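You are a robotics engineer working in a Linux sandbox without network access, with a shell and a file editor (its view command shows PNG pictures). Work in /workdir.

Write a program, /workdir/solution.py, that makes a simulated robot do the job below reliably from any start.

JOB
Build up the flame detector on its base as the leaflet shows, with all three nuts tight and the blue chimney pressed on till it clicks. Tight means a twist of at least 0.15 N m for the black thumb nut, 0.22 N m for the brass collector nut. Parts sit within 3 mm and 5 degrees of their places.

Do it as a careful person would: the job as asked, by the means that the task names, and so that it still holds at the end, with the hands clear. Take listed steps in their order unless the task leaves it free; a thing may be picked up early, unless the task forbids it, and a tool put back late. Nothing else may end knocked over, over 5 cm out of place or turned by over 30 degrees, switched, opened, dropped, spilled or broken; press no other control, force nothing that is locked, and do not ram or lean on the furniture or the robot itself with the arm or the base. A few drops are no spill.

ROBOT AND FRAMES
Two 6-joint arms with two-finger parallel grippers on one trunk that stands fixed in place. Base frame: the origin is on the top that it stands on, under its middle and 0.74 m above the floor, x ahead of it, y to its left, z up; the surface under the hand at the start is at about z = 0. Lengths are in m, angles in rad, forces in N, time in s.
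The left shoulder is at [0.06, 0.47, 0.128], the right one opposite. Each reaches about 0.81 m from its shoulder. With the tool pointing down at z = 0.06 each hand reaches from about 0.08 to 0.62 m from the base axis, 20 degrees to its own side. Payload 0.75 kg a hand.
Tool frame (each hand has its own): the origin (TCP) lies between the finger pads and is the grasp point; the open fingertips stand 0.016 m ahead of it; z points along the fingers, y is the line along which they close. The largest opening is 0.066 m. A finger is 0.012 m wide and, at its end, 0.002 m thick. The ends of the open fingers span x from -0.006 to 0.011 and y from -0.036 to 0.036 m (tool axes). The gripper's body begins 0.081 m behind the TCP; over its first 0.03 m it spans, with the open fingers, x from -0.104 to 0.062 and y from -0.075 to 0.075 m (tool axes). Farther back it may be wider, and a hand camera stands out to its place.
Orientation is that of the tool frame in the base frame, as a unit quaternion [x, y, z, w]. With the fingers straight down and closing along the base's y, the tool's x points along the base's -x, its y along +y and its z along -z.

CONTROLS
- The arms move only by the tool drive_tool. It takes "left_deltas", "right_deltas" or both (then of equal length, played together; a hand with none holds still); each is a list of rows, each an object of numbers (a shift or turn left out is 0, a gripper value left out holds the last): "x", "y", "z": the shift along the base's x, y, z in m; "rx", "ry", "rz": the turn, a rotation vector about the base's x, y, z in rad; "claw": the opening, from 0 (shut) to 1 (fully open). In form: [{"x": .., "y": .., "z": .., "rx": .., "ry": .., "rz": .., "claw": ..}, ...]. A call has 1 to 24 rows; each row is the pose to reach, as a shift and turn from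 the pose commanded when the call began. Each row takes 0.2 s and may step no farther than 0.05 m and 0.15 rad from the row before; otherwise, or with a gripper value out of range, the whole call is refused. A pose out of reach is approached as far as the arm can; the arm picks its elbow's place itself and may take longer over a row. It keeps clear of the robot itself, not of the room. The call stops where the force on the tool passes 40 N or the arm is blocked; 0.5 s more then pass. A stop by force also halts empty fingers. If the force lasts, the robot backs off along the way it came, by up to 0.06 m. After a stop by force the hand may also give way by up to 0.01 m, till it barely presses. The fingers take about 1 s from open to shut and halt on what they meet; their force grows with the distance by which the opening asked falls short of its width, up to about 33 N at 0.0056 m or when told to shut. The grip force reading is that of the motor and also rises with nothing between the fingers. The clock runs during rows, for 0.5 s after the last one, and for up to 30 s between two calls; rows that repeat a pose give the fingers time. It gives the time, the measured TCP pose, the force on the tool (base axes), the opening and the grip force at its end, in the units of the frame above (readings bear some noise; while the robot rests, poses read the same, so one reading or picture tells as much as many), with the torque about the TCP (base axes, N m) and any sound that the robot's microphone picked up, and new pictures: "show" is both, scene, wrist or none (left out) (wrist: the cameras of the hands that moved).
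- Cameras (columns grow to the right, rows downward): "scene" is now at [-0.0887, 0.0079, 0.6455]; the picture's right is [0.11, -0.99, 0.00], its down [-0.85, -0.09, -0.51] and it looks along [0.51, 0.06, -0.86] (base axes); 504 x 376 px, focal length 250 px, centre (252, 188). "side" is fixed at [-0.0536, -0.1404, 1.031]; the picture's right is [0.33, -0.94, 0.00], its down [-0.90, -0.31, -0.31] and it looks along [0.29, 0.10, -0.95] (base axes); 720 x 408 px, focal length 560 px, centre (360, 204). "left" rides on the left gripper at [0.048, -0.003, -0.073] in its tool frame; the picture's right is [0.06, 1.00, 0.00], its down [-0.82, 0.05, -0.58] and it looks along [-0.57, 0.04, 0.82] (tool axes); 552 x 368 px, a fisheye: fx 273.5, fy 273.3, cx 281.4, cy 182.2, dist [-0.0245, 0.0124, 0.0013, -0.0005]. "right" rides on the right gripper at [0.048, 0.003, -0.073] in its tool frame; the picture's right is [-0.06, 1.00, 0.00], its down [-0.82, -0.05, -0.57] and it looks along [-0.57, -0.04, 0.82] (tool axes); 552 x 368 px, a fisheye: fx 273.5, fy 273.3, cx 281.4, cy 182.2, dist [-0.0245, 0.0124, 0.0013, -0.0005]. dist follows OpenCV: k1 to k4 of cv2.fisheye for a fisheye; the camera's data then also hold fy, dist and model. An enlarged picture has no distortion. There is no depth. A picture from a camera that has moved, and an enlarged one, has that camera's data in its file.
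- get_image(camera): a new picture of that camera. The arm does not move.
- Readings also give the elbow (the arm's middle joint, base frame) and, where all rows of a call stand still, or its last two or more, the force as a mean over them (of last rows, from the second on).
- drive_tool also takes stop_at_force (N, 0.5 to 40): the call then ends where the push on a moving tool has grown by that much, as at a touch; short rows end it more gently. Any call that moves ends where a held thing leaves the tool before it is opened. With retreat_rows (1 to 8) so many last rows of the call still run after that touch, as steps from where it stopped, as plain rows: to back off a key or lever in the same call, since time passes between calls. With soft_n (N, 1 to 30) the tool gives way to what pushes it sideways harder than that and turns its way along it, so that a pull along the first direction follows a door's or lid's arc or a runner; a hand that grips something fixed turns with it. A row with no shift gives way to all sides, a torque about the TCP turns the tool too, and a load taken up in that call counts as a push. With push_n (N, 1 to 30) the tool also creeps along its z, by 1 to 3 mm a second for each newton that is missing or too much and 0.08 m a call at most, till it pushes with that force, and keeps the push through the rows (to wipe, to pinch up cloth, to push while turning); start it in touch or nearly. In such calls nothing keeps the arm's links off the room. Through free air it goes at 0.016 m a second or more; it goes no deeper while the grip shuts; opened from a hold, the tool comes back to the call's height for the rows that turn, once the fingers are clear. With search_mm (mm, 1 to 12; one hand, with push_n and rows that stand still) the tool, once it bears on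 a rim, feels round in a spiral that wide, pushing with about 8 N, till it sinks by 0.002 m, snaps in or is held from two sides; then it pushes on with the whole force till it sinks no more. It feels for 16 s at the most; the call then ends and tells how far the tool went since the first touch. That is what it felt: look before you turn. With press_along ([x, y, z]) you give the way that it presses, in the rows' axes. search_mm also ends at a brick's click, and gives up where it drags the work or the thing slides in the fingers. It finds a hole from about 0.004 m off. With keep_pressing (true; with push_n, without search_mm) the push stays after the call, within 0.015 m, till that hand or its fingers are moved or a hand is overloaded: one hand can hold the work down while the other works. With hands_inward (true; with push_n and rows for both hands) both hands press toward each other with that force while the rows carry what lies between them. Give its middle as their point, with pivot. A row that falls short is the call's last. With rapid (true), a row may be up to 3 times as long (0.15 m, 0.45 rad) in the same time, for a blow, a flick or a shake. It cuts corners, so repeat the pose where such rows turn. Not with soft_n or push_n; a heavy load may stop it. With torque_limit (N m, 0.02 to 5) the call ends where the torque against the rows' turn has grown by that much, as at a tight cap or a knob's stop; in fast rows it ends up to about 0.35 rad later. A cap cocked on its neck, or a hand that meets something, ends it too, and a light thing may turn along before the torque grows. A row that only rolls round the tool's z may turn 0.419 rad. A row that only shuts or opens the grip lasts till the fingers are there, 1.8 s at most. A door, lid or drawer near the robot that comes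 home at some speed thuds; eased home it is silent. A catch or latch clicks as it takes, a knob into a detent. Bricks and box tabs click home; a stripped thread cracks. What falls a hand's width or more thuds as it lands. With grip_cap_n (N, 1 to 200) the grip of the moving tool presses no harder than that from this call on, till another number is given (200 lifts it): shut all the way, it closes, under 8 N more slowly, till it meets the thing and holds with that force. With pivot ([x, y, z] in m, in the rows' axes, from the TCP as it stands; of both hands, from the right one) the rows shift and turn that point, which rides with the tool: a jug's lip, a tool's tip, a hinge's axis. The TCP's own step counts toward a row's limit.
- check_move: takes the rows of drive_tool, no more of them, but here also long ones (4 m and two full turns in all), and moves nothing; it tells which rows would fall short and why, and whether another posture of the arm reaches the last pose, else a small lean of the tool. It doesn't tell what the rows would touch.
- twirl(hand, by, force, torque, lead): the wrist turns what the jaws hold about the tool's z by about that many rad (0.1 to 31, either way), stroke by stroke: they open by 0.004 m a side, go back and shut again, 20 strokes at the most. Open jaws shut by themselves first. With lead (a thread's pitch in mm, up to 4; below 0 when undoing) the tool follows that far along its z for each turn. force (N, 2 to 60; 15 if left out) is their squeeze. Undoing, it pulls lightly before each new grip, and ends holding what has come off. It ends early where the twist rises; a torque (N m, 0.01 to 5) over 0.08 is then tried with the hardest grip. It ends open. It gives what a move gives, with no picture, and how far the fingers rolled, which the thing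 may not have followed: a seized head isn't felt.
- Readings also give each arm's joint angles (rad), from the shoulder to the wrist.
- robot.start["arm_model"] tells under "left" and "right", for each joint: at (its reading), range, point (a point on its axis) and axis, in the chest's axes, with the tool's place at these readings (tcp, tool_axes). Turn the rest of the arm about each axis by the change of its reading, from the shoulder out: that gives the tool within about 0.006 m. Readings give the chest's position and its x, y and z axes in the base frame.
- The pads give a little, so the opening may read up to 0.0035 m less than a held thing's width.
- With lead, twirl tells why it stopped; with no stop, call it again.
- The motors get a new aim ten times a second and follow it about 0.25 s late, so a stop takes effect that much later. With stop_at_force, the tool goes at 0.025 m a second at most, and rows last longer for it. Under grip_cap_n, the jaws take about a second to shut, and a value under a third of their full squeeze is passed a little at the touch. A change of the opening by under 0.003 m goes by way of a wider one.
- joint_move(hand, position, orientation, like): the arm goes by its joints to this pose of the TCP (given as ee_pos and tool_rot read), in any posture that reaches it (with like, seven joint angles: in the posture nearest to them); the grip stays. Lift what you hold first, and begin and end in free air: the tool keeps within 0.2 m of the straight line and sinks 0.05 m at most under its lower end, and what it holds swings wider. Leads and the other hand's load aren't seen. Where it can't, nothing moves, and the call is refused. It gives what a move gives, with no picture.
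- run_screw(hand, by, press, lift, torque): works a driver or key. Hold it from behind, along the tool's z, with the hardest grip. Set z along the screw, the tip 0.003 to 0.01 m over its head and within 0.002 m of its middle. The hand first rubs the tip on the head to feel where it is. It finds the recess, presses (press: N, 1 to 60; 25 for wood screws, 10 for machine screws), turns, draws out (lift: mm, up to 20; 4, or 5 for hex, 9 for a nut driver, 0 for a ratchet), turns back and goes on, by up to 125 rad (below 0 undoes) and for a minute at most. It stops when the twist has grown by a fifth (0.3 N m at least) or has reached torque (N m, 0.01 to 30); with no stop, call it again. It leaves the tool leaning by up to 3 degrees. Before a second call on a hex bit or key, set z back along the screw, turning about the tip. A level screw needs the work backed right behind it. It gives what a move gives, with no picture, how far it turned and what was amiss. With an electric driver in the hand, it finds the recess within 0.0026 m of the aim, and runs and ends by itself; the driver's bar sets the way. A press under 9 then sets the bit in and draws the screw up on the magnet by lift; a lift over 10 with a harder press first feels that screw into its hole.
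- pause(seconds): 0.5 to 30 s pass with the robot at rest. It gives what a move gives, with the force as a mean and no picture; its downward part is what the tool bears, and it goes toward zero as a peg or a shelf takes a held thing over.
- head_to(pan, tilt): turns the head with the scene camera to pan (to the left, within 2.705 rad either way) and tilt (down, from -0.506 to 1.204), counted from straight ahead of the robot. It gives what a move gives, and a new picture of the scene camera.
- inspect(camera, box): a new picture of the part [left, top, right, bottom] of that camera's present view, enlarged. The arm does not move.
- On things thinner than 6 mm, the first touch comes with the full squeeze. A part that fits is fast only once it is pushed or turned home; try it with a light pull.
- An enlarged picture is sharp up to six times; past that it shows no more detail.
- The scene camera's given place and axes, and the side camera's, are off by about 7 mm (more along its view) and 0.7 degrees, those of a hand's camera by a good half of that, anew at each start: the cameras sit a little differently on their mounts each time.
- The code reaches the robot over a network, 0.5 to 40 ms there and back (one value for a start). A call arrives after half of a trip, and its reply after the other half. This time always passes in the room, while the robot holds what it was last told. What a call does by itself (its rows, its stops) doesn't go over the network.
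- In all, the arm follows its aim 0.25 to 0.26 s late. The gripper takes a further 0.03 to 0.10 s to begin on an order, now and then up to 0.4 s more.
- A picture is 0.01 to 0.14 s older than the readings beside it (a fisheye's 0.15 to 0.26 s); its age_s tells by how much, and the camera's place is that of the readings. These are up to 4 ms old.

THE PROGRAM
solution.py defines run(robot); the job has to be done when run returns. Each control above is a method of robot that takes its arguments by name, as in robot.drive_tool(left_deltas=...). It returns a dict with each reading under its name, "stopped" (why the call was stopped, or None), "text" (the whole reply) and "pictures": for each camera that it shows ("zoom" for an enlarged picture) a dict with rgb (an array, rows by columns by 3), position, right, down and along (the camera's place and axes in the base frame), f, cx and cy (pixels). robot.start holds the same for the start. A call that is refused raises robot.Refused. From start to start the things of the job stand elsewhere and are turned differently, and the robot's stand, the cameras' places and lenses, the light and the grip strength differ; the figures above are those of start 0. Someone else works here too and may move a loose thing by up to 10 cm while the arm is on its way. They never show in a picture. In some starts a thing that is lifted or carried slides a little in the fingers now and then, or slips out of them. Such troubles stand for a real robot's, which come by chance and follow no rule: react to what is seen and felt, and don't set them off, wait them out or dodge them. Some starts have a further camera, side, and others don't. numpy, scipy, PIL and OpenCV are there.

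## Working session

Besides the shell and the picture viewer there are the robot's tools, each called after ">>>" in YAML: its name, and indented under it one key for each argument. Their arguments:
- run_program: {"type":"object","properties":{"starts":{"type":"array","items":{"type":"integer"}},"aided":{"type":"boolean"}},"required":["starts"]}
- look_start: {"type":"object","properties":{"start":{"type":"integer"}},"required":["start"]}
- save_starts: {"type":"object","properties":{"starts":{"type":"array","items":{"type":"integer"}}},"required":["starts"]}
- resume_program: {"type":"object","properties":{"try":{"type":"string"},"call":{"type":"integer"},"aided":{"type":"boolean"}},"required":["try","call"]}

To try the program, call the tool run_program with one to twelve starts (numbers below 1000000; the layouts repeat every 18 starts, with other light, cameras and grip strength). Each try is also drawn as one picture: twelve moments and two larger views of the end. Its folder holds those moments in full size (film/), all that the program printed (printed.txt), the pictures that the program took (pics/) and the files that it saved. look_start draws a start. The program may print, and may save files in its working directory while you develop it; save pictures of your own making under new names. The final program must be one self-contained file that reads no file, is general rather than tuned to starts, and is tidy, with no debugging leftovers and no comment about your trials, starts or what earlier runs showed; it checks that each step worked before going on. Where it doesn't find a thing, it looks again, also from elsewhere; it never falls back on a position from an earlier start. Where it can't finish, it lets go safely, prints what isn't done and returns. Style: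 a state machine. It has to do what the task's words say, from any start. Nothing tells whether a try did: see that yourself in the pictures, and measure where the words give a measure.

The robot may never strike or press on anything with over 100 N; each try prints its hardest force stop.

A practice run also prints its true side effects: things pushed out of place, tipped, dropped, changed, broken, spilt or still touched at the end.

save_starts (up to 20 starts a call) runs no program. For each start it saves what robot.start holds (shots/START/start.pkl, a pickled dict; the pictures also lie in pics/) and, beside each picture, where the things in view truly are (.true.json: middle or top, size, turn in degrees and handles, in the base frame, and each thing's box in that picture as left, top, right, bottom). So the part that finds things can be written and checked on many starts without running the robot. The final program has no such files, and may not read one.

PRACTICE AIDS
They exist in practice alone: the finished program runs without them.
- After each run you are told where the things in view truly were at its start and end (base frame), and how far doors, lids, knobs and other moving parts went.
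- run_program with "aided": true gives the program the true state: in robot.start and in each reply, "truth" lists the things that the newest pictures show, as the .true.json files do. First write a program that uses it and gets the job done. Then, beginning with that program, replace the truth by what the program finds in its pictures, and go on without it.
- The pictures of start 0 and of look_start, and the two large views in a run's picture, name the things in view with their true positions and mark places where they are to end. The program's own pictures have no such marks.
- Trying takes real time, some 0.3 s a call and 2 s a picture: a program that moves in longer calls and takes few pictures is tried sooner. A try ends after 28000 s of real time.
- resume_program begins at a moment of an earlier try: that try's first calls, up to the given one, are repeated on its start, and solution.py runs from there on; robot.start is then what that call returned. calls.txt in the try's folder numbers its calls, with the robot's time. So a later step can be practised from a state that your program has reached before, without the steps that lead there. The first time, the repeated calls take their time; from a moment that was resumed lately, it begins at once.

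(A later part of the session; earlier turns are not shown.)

>>> run_program:
  starts: [16]
  aided: true

```text
start 16: the program ran to its end; ended at 7 s after 221 calls; force stops 0; side effects: none; picture: runs/015_start16/film.png
truly, at the start (base frame, m): flame jet middle [0.216, 0.437, 0.02], turned 151.0 degrees; red gasket middle [0.224, 0.348, 0.019], turned -90.0 degrees; detector housing middle [0.144, 0.223, 0.032], turned -14.0 degrees; white insulator middle [0.135, -0.364, 0.006], turned -52.0 degrees; collector tube middle [0.135, 0.151, 0.033], turned -58.0 degrees; white insulator middle [0.305, -0.281, 0.016], turned 136.0 degrees; black thumb nut middle [0.313, -0.176, 0.017], turned -70.0 degrees; black thumb nut middle [0.364, -0.293, 0.007], turned 122.0 degrees; brass collector nut middle [0.141, -0.039, 0.017], turned 61.0 degrees; blue chimney middle [0.156, -0.233, 0.014], turned -70.0 degrees; detector base middle [0.255, 0.06, 0.03], turned -90.0 degrees; housing board middle [0.26, 0.31, 0.013], turned -90.0 degrees; collector board middle [0.26, -0.19, 0.016], turned -90.0 degrees; detector leaflet middle [0.527, -0.131, 0.133], turned -82.0 degrees; teal t-shirt middle [0.558, 0.241, 0.054]; white laundry tub middle [0.56, 0.23, 0.038], turned -90.0 degrees
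truly, at the end (base frame, m): flame jet middle [0.216, 0.437, 0.02], turned 151.0 degrees; red gasket middle [0.224, 0.348, 0.019], turned -90.0 degrees; detector housing middle [0.144, 0.223, 0.032], turned -14.0 degrees; white insulator middle [0.135, -0.364, 0.006], turned -52.0 degrees; collector tube middle [0.135, 0.151, 0.033], turned -58.0 degrees; white insulator middle [0.305, -0.281, 0.016], turned 136.0 degrees; black thumb nut middle [0.313, -0.176, 0.017], turned -70.0 degrees; black thumb nut middle [0.364, -0.293, 0.007], turned 122.0 degrees; brass collector nut middle [0.141, -0.039, 0.017], turned 61.0 degrees; blue chimney middle [0.156, -0.233, 0.014], turned -70.0 degrees; collector board middle [0.26, -0.19, 0.016], turned -90.0 degrees; housing board middle [0.26, 0.31, 0.013], turned -90.0 degrees; teal t-shirt middle [0.558, 0.241, 0.054]; white laundry tub middle [0.56, 0.23, 0.038], turned -90.0 degrees; detector leaflet middle [0.527, -0.131, 0.133], turned -82.0 degrees; detector base middle [0.255, 0.06, 0.03], turned -90.0 degrees
{'stopped': None, 'text': 'every row is in reach', 'every row is in reach': '', 'pictures': {}}
{'stopped': None, 'text': 'right hand would fall short: row 1, 2, 3 (row 1: joint 6 at its end (1 is at the shoulder); short by 0.108 m and 1.1 rad; no clear posture reaches the last pose from here)', 'right hand would fall short': 'row 1, 2, 3 (row 1: joint 6 at its end (1 is at the shoulder); short by 0.108 m and 1.1 rad; no clear posture reaches the last pose from here)', 'pictures': {}}
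```

```bash
cd /workdir && ls && wc -l src/*.py && cat dev/build.sh
```

```text
__pycache__
dev
mont.py
pics
runs
shots
solution.py
src
start0
   303 src/a_geometry.py
   157 src/b_parts.py
   285 src/c_vision.py
   233 src/d_arm.py
   340 src/e_plan.py
   198 src/f_scene.py
   603 src/g_job.py
  2119 total
#!/bin/bash
# build.sh [extras...] : src + extras + trace hooks + recorder
cd /workdir; cat src/[a-g]_*.py "$@" dev/hooks.py dev/record.py > solution.py; python3 -m py_compile solution.py && wc -l solution.py
```

```bash
cd /workdir && cat src/a_geometry.py src/b_parts.py
```

```text
"""Builds up the flame detector on its base, in the order of the leaflet.

The head's camera finds the base and the loose parts by fitting models of them to the edges in its pictures. For each
step one hand takes the part, while both hands' cameras guide it to its place and then check how it sits. Nuts are
turned down stroke by stroke until their twist is felt, and the chimney is pressed until it clicks. The state machine
is the class Job, at the end.
"""

from contextlib import suppress
from copy import copy
from functools import lru_cache

import cv2
import numpy as np
from scipy.linalg import block_diag
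from scipy.ndimage import median_filter
from scipy.optimize import least_squares
from scipy.spatial import ConvexHull
from scipy.spatial.transform import Rotation

MM = 0.001
DEG = np.pi / 180
X, Y, Z = np.eye(3)


# ---------------------------------------------------------------------------
# Poses (4 x 4 matrices)
# ---------------------------------------------------------------------------

def unit(v):
    return np.asarray(v, float) / (np.linalg.norm(v) + 1e-12)


def rot(vector):
    return Rotation.from_rotvec(np.array(vector, float)).as_matrix()


def rotvec(R):
    return Rotation.from_matrix(R).as_rotvec()


def pose(p=(0, 0, 0), R=np.eye(3)):
    T = np.eye(4)
    T[:3, :3], T[:3, 3] = R, p
    return T


def inv(T):
    return pose(-T[:3, :3].T @ T[:3, 3], T[:3, :3].T)


def apply(T, points):
    return np.asarray(points, float) @ T[:3, :3].T + T[:3, 3]


def shifted(T, shift):
    return pose(T[:3, 3] + shift, T[:3, :3])


def nudged(T, step):
    """T shifted by step[:3] and turned about its own origin by step[3:]."""
    return pose(T[:3, 3] + step[:3], rot(step[3:]) @ T[:3, :3])


def gap(T, goal):
    """The step that takes T to goal."""
    return np.r_[goal[:3, 3] - T[:3, 3], rotvec(goal[:3, :3] @ T[:3, :3].T)]


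def angle(a, b):
    return np.arctan2(np.linalg.norm(np.cross(a, b)), np.dot(a, b))


def swing(a, b):
    """The shortest rotation that turns direction a into direction b."""
    axis = np.cross(unit(a), unit(b))
    if np.linalg.norm(axis) < 1e-6:
        axis = np.cross(a, [0.6, 0.8, 0.01])
    return rot(unit(axis) * angle(a, b))


def wrap(a):
    return (a + np.pi) % (2 * np.pi) - np.pi


def heading(v):
    return np.arctan2(v[1], v[0])


def level(direction):
    return np.array([np.cos(direction), np.sin(direction), 0.0])


def about_z(a):
    return np.array([[np.cos(a), -np.sin(a), 0], [np.sin(a), np.cos(a), 0], [0, 0, 1]])


def about_y(a):
    return np.array([[np.cos(a), 0, np.sin(a)], [0, 1, 0], [-np.sin(a), 0, np.cos(a)]])


def all_round(count):
    return np.arange(count) * 2 * np.pi / count


def grid(*axes):
    return np.stack(np.meshgrid(*axes), -1).reshape(-1, len(axes)).astype(float)


def length(v):
    return float(np.linalg.norm(v))


def levelled(T, z):
    return pose([T[0, 3], T[1, 3], z], about_z(heading(T[:3, 0])))


# ---------------------------------------------------------------------------
# Solids: each gives the edges that an eye would see, what it hides and how far points are from it
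# ---------------------------------------------------------------------------

def segment(a, b, spacing):
    count = max(1, int(np.linalg.norm(b - a) / spacing))
    along = (np.arange(count)[:, None] + 0.5) / count
    return a + along * (b - a), np.tile(unit(b - a), (count, 1))


def circle(centre, radius, spacing):
    count = max(8, int(2 * np.pi * radius / spacing))
    a = (np.arange(count) + 0.5) * 2 * np.pi / count
    c, s, o = np.cos(a), np.sin(a), np.zeros(count)
    return centre + radius * np.c_[c, s, o], np.c_[-s, c, o]


def joined(pieces):
    pieces = pieces or [(np.zeros((0, 3)), np.zeros((0, 3)))]
    return np.vstack([p for p, _ in pieces]), np.vstack([d for _, d in pieces])


class Turned:
    """A solid of revolution about z. The closed outline is given as (radius, z) in mm,
    anticlockwise; a third entry marks a corner that shows no edge."""

    def __init__(self, outline):
        self.outline = np.array([corner[:2] for corner in outline], float) * MM
        self.sharp = [len(corner) == 2 and corner[0] > 0 for corner in outline]
        radius, heights = self.outline[:, 0].max(), self.outline[:, 1]
        self.corners = grid([-radius, radius], [-radius, radius], [heights.min(), heights.max()])

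    def edges(self, eye, spacing):
        pieces = [circle(z * Z, r, spacing) for (r, z), sharp in zip(self.outline, self.sharp) if sharp]
        reach, towards = np.hypot(eye[0], eye[1]), heading(eye)
        for (r0, z0), (r1, z1) in zip(self.outline, np.roll(self.outline, -1, 0)):
            if z1 - z0 < 1.5 * MM or min(r0, r1) == 0:
                continue
            radius_at_eye = r0 + (r1 - r0) * (eye[2] - z0) / (z1 - z0)
            if abs(radius_at_eye) < reach:
                for side in (-1, 1):
                    out = level(towards + side * np.arccos(radius_at_eye / reach))
                    pieces.append(segment(r0 * out + z0 * Z, r1 * out + z1 * Z, spacing))
        return joined(pieces)

    def hides(self, points, eye):
        ray = eye - points
        ray /= np.linalg.norm(ray, axis=1)[:, None]
        ray[:, 2] += 1e-9
        (r0, z0), (r1, z1) = self.outline.T, np.roll(self.outline, -1, 0).T
        px, py, pz, dx, dy, dz = [v[:, None] for v in (*points.T, *ray.T)]
        flat, near = np.abs(z1 - z0) < 1e-7, 0.35 * MM
        t = (z0[flat] - pz) / dz
        r = np.hypot(px + t * dx, py + t * dy)
        hit = ((t > near) & (r > np.minimum(r0, r1)[flat]) & (r < np.maximum(r0, r1)[flat])).any(1)
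        r0, z0, r1, z1 = r0[~flat], z0[~flat], r1[~flat], z1[~flat]
        slope = (r1 - r0) / (z1 - z0)
        here = r0 + slope * (pz - z0)
        a = dx ** 2 + dy ** 2 - (slope * dz) ** 2 + 1e-12
        b = px * dx + py * dy - here * slope * dz
        disc = b ** 2 - a * (px ** 2 + py ** 2 - here ** 2)
        for side in (-1, 1):
            t = (-b + side * np.sqrt(np.maximum(disc, 0))) / a
            z = pz + t * dz
            hit |= ((disc > 1e-12) & (t > near) & (z > np.minimum(z0, z1)) & (z < np.maximum(z0, z1))).any(1)
        return hit

    def distance(self, points):
        (r0, z0), (r1, z1) = self.outline.T, np.roll(self.outline, -1, 0).T
        rising = z1 > z0
        out = np.hypot(points[:, :1], points[:, 1:2]) - np.maximum(r0, r1)[rising]
        beyond = np.maximum(z0[rising] - points[:, 2:], points[:, 2:] - z1[rising])
        return (np.hypot(out.clip(0), beyond.clip(0)) + np.maximum(out, beyond).clip(None, 0)).min(1)


class Convex:
    """A solid bounded by planes: normals . x <= limits."""

    def crossed(self, points, rays, shrink):
        speed = rays @ self.normals.T + 1e-15
        t = (self.limits - shrink - points @ self.normals.T) / speed
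        return np.where(speed < 0, t, 0).max(1).clip(0) < np.where(speed > 0, t, 1).min(1).clip(None, 1)

    def distance(self, points):
        return (points @ self.normals.T - self.limits).max(1)


class Prism(Convex):
    """A convex polygon (anticlockwise, mm) drawn out along z, with through holes (x, y, radius)."""

    def __init__(self, corners, bottom, top, holes=(), foot_shows=True):
        self.plan = np.array(corners, float) * MM
        self.bottom, self.top, self.foot_shows = bottom * MM, top * MM, foot_shows
        self.corners = np.array([(*corner, z) for corner in self.plan for z in (self.bottom, self.top)])
        self.holes = np.array(holes, float).reshape(-1, 3) * MM
        side = np.roll(self.plan, -1, 0) - self.plan
        out = np.c_[side[:, 1], -side[:, 0], np.zeros(len(side))] / np.linalg.norm(side, axis=1)[:, None]
        self.normals = np.vstack([out, Z, -Z])
        self.limits = np.r_[(out[:, :2] * self.plan).sum(1), self.top, -self.bottom]

    def edges(self, eye, spacing):
        pieces = []
        for a, b in zip(self.plan, np.roll(self.plan, -1, 0)):
            pieces.append(segment(np.r_[a, self.top], np.r_[b, self.top], spacing))
            if self.foot_shows or eye[2] < self.bottom:
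                pieces.append(segment(np.r_[a, self.bottom], np.r_[b, self.bottom], spacing))
            if self.top - self.bottom > 3 * MM:
                pieces.append(segment(np.r_[a, self.bottom], np.r_[a, self.top], spacing))
        face = self.top if eye[2] > self.top else self.bottom
        pieces += [circle(np.array([x, y, face]), r, spacing / 2) for x, y, r in self.holes]
        return joined(pieces)

    def hides(self, points, eye):
        ray = eye - points
        hit = self.crossed(points, ray, 0.05 * MM)
        ends = [points[:, :2] + ray[:, :2] * np.maximum((z - points[:, 2:]) / (ray[:, 2:] + 1e-12), 0)
                for z in (self.bottom, self.top)]
        for x, y, r in self.holes:
            hit &= np.maximum(*[np.hypot(e[:, 0] - x, e[:, 1] - y) for e in ends]) > r + 0.02 * MM
        return hit


class Hull(Convex):
    """The convex hull of corners (mm), with the edges between the given pairs of them."""

    def __init__(self, corners, pairs=()):
        self.corners, self.pairs = np.array(corners, float) * MM, pairs
        faces = ConvexHull(self.corners).equations
        self.normals, self.limits = faces[:, :3], -faces[:, 3]

    def edges(self, eye, spacing):
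        return joined([segment(self.corners[a], self.corners[b], spacing) for a, b in self.pairs])

    def hides(self, points, eye):
        return self.crossed(points, eye - points, 0.2 * MM)


def rectangle(x0, x1, y0, y1):
    return [(x0, y0), (x1, y0), (x1, y1), (x0, y1)]


def hexagon(radius):
    return [radius * level(k * np.pi / 3)[:2] for k in range(6)]


def cylinder(radius, bottom, top):
    return Turned([(0, bottom), (radius, bottom), (radius, top), (0, top)])


class Body:
    """Solids that move together, each with its pose in the body's frame."""

    def __init__(self, *members):
        self.members = [m if isinstance(m, tuple) else (m, np.eye(4)) for m in members]
        self.corners = np.vstack([apply(T, solid.corners) for solid, T in self.members])

    def edges(self, eye, spacing):
        pieces = []
        for solid, T in self.members:
            points, directions = solid.edges(apply(inv(T), eye), spacing)
            pieces.append((apply(T, points), directions @ T[:3, :3].T))
        return joined(pieces)

    def hides(self, points, eye):
        hit = np.zeros(len(points), bool)
        for solid, T in self.members:
            back = inv(T)
            hit |= solid.hides(apply(back, points), apply(back, eye))
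        return hit

    def distance(self, points):
        return np.min([solid.distance(apply(inv(T), points)) for solid, T in self.members], axis=0)


class Screen:
    """A solid that hides what lies behind it but whose own edges are not used."""

    def __init__(self, solid):
        self.hides, self.distance, self.corners = solid.hides, solid.distance, solid.corners

    def edges(self, eye, spacing):
        return joined([])


def at(x=0.0, y=0.0, z=0.0, R=np.eye(3)):
    return pose(np.array([x, y, z]) * MM, R)


# ---------------------------------------------------------------------------
# The things of the job (mm; each stands on its origin with z up, as it is fitted)
# ---------------------------------------------------------------------------

STUDS = [(8, -48), (8, 48)]
STUD_HOLES = [(x, y, 3.75) for x, y in STUDS]
STUD = Turned([(0, 40), (3, 40), (3, 55), (2, 56), (0, 56)])
GAS_FITTING = Screen(Prism(rectangle(-43, -20, -6, 6), 16, 30))
BASE = Body(Prism(rectangle(-45, 45, -80, 80), 0, 10), Prism(rectangle(-25, 25, -60, 60), 10, 40),
            Turned([(3.3, 40, 0), (8, 40), (8, 47.6), (7.6, 48), (4.3, 48), (3.3, 47)]),
            *[(STUD, at(x, y)) for x, y in STUDS], (GAS_FITTING, at(0, 28)), (GAS_FITTING, at(0, -28)))
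BASE_FEET = 4 * MM

BOARD = Prism(rectangle(-80, 80, -110, 110), 0, 10)
HOUSING_BOARD = Body(BOARD, (cylinder(8, 10, 25), at(0, -75)), Screen(Prism(rectangle(-54, -18, -12, 88), 10, 18)))
COLLECTOR_BOARD = Body(BOARD, (cylinder(11, 10, 32), at(42, 69)))
BOARD_RIM = Body(*[Prism(rectangle(*span), 0, 10) for span in (
    (-80, -79, -110, 110), (79, 80, -110, 110), (-80, 80, -110, -109), (-80, 80, 109, 110))])
BOARD_LABEL = Prism(rectangle(-79, -61, -80, 48), 9, 10)

POLE = Body(cylinder(55, 0, 6), cylinder(44, 0, 30), (cylinder(28, 0, 560), at(R=about_y(-15 * DEG))))
FOOT_PLATE = [107 * level(a + np.pi / 8)[:2] for a in all_round(8)]
ARM_FOOT = Body(Prism(FOOT_PLATE, 0, 7), Turned([(0, 7), (80, 7), (80, 17), (60, 30), (60, 170), (0, 170)]),
                Prism(rectangle(-260, -60, -62, 62), 0, 60))


# Colours, as ranges of the logarithms of brightness (against the picture's usual), of red to green and of green to blue.
RED = (-9, 9), (0.4, 9), (-9, 9)
YELLOW = (-9, 9), (-9, 0.4), (0.35, 9)
BLUE = (-9, 9), (-9, -0.2), (-9, -0.28)
BLACK = (-9, -0.2), (-0.25, 0.35), (-0.25, 0.35)
WHITE = (0.22, 9), (-0.15, 0.15), (-0.2, 0.2)
STEEL = (-9, 9), (-0.3, 0.3), (-0.3, 0.3)


class Kind:
    """A sort of part. The fingers take it where it is width wide, at the height grip_at, with their tips one of the
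    depths past that point and the point this far aside of the tool's axis. Flats are the headings of its flat sides."""

    def __init__(self, name, colour, body, width, grip_at, depths, aside=2, flats=(), keyed=False, two_ended=False):
        self.name, self.colour, self.body = name, colour, body
        self.flats, self.keyed, self.two_ended = np.array(flats), keyed, two_ended
        self.width, self.aside, self.depths = width * MM, aside * MM, np.array(depths) * MM
        self.waist = grip_at * MM * Z
        self.points = body.edges(-np.ones(3), 4 * MM)[0]
        low, high = self.points.min(0), self.points.max(0)
        self.middle, self.radius = (low + high) / 2, length(high - low) / 2
        self.end_over_end = pose(2 * self.middle[2] * Z, np.diag([1.0, -1.0, -1.0]))

    def off_flat(self, direction):
        """The turn from this heading to the nearest flat side."""
        return min(wrap(self.flats - direction), key=abs, default=0.0)

    def upright(self, T):
        """The same pose, with the upper end of a two-ended part called its top."""
        return T @ self.end_over_end if self.two_ended and T[2, 2] < -0.3 else T

    def spins(self, T):
        """The pose turned about the part's axis in the ways that look nearly, but not quite, the same."""
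        turns = (0, 180) if self.keyed else (0, -10, 10, -20, 20, 30) if len(self.flats) else (0,)
        return [T @ pose(R=about_z(turn * DEG)) for turn in turns]

    def rocked(self, T):
        """The pose tilted about the part's middle, by a little and by more, to all sides."""
        middle = apply(T, self.middle)
        return [pose(middle, rot(level(direction) * tilt * DEG)) @ pose(-middle) @ T
                for tilt in (12, 24) for direction in all_round(8)]

    def posed(self, middle, tilt, direction, spin=0.0):
        """The pose with its middle here and its axis tilted towards the direction."""
        R = about_z(direction) @ about_y(tilt) @ about_z(spin)
        return pose(middle - R @ self.middle, R)

    def ways_to_lie(self, middle, count):
        """Poses in which the part may have come to rest: on an end, on its side, or leaning on an edge."""
        if self.keyed:
            return [self.posed(middle, tilt, direction) for direction in all_round(3 * count)
                    for tilt in ((0,) if self.two_ended else (0, 105 * DEG, -105 * DEG))]
        ends = [self.posed(middle, tilt, 0) for tilt in ((0,) if self.two_ended else (0, np.pi))]
        tilts = (40, 90) if self.two_ended else (25, 55, 82, 98)
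        return [U for T in ends for U in self.spins(T)] + [
            self.posed(middle, tilt * DEG, direction, np.pi / 2) for tilt in tilts for direction in all_round(count)]


JET = Kind("flame jet", STEEL, Body(
    Turned([(0, 0.8), (3, 0.8), (3, 20, 0), (0, 20)]), Prism(hexagon(5.54), 20, 31),
    Hull([(*corner, z) for z, radius in ((31, 5.54), (31.5, 5)) for corner in hexagon(radius)],
         [(6 + k, 6 + (k + 1) % 6) for k in range(6)]),
    Turned([(0, 31), (2, 31.5), (1.2, 36, 0), (1.2, 40), (0, 40)])),
    width=10, grip_at=27, depths=(5, 3), flats=all_round(6) + np.pi / 6)
GASKET = Kind("red gasket", RED, Body(
    Prism(rectangle(-23, 23, -58, 58), 0, 2, STUD_HOLES + [(0, 0, 8.75)], foot_shows=False)),
    width=46, grip_at=1, depths=(6, 1), flats=(0, np.pi), keyed=True, two_ended=True)
HOUSING = Kind("detector housing", STEEL, Body(
    Prism(rectangle(-23, 23, -58, 58), 0, 5, STUD_HOLES),
    Turned([(9.5, 5, 0), (15, 5), (15, 51), (14, 52), (11.8, 52), (11.2, 51.2), (11.2, 48), (9.5, 48)]),
    Screen(Prism(rectangle(-32, -12, -5, 5), 17, 30))),
    width=30, grip_at=42, depths=(8, 5), keyed=True)
THUMB_NUT = Kind("black thumb nut", BLACK, Body(
    Turned([(3, 0), (7, 0), (7, 4, 0), (10.9, 4), (10.9, 13.5, 0), (10.43, 14), (4.3, 14), (3.05, 14)])),
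    width=21.6, grip_at=9.5, depths=(4,), aside=0)
INSULATOR = Kind("white insulator", WHITE, Body(
    Turned([(7.1, 0), (10.4, 0), (10.8, 0.4), (10.8, 11.6), (10.4, 12), (7.1, 12), (6.3, 11.2), (6.3, 0.8)])),
    width=21.6, grip_at=8.5, depths=(3,), two_ended=True)
TUBE = Kind("collector tube", STEEL, Body(
    Turned([(4.8, 0, 0), (6, 0.6), (6, 37.5, 0), (10.5, 37.5), (10.5, 39.5), (6, 39.5), (6, 64.2), (5.4, 65),
            (4.8, 65)])),
    width=12, grip_at=52, depths=(8, 4))
BRASS_NUT = Kind("brass collector nut", YELLOW, Body(
    Turned([(15.4, 0), (18, 0), (18, 14.5, 0), (18.9, 14.6), (18.9, 33.5, 0), (18, 34), (7.2, 34), (7.2, 30),
            (15.4, 30, 0)])),
    width=38, grip_at=25, depths=(7,), aside=0)
CHIMNEY = Kind("blue chimney", BLUE, Body(
    Turned([(6.3, 0), (12, 0), (12, 4), (10, 6), (10, 27.5), (9.5, 28), (6.3, 28)])),
    width=20, grip_at=17, depths=(7, 4))


class Step:
    """A step of the leaflet. Heights over the base: of the part's seat, of where it may be let go, of where it meets
    its mate (the part of an earlier step, or the base) and of where it is clear of all that stands beneath it.
    A twist or a click makes it fast."""

    def __init__(self, kind, seat, let_go, entry, clear=0, mate=None, place=(0, 0), twist=0.0, clicks=False):
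        self.kind, self.mate, self.twist, self.clicks = kind, mate, twist, clicks
        self.seat, self.let_go, self.entry, self.clear = at(*place, seat), let_go * MM, entry * MM, max(clear, entry) * MM

    def raised(self, z):
        return pose([*self.seat[:2, 3], z])


STEPS = [Step(JET, 28, 29, 48),
         Step(GASKET, 40, 49, 56, clear=68),
         Step(HOUSING, 42, 42, 56, clear=68),
         Step(THUMB_NUT, 47.5, 54, 56, place=STUDS[0], twist=0.15),
         Step(THUMB_NUT, 47.5, 54, 56, place=STUDS[1], twist=0.15),
         Step(INSULATOR, 90, 91, 94, mate=2),
         Step(TUBE, 64.5, 65, 102, mate=5),
         Step(INSULATOR, 104, 105, 129.5, mate=6),
         Step(BRASS_NUT, 86, 90, 99.5, clear=129.5, mate=2, twist=0.22),
         Step(CHIMNEY, 120, 121, 129.5, mate=6, clicks=True)]


class Thing:
    """A part and where it is; one that is caught on the assembly need not lie on anything."""

    def __init__(self, kind, T, caught=False):
        self.kind, self.T, self.caught = kind, T, caught

    @property
    def middle(self):
        return apply(self.T, self.kind.middle)

    @property
    def points(self):
        return apply(self.T, self.kind.points)
```

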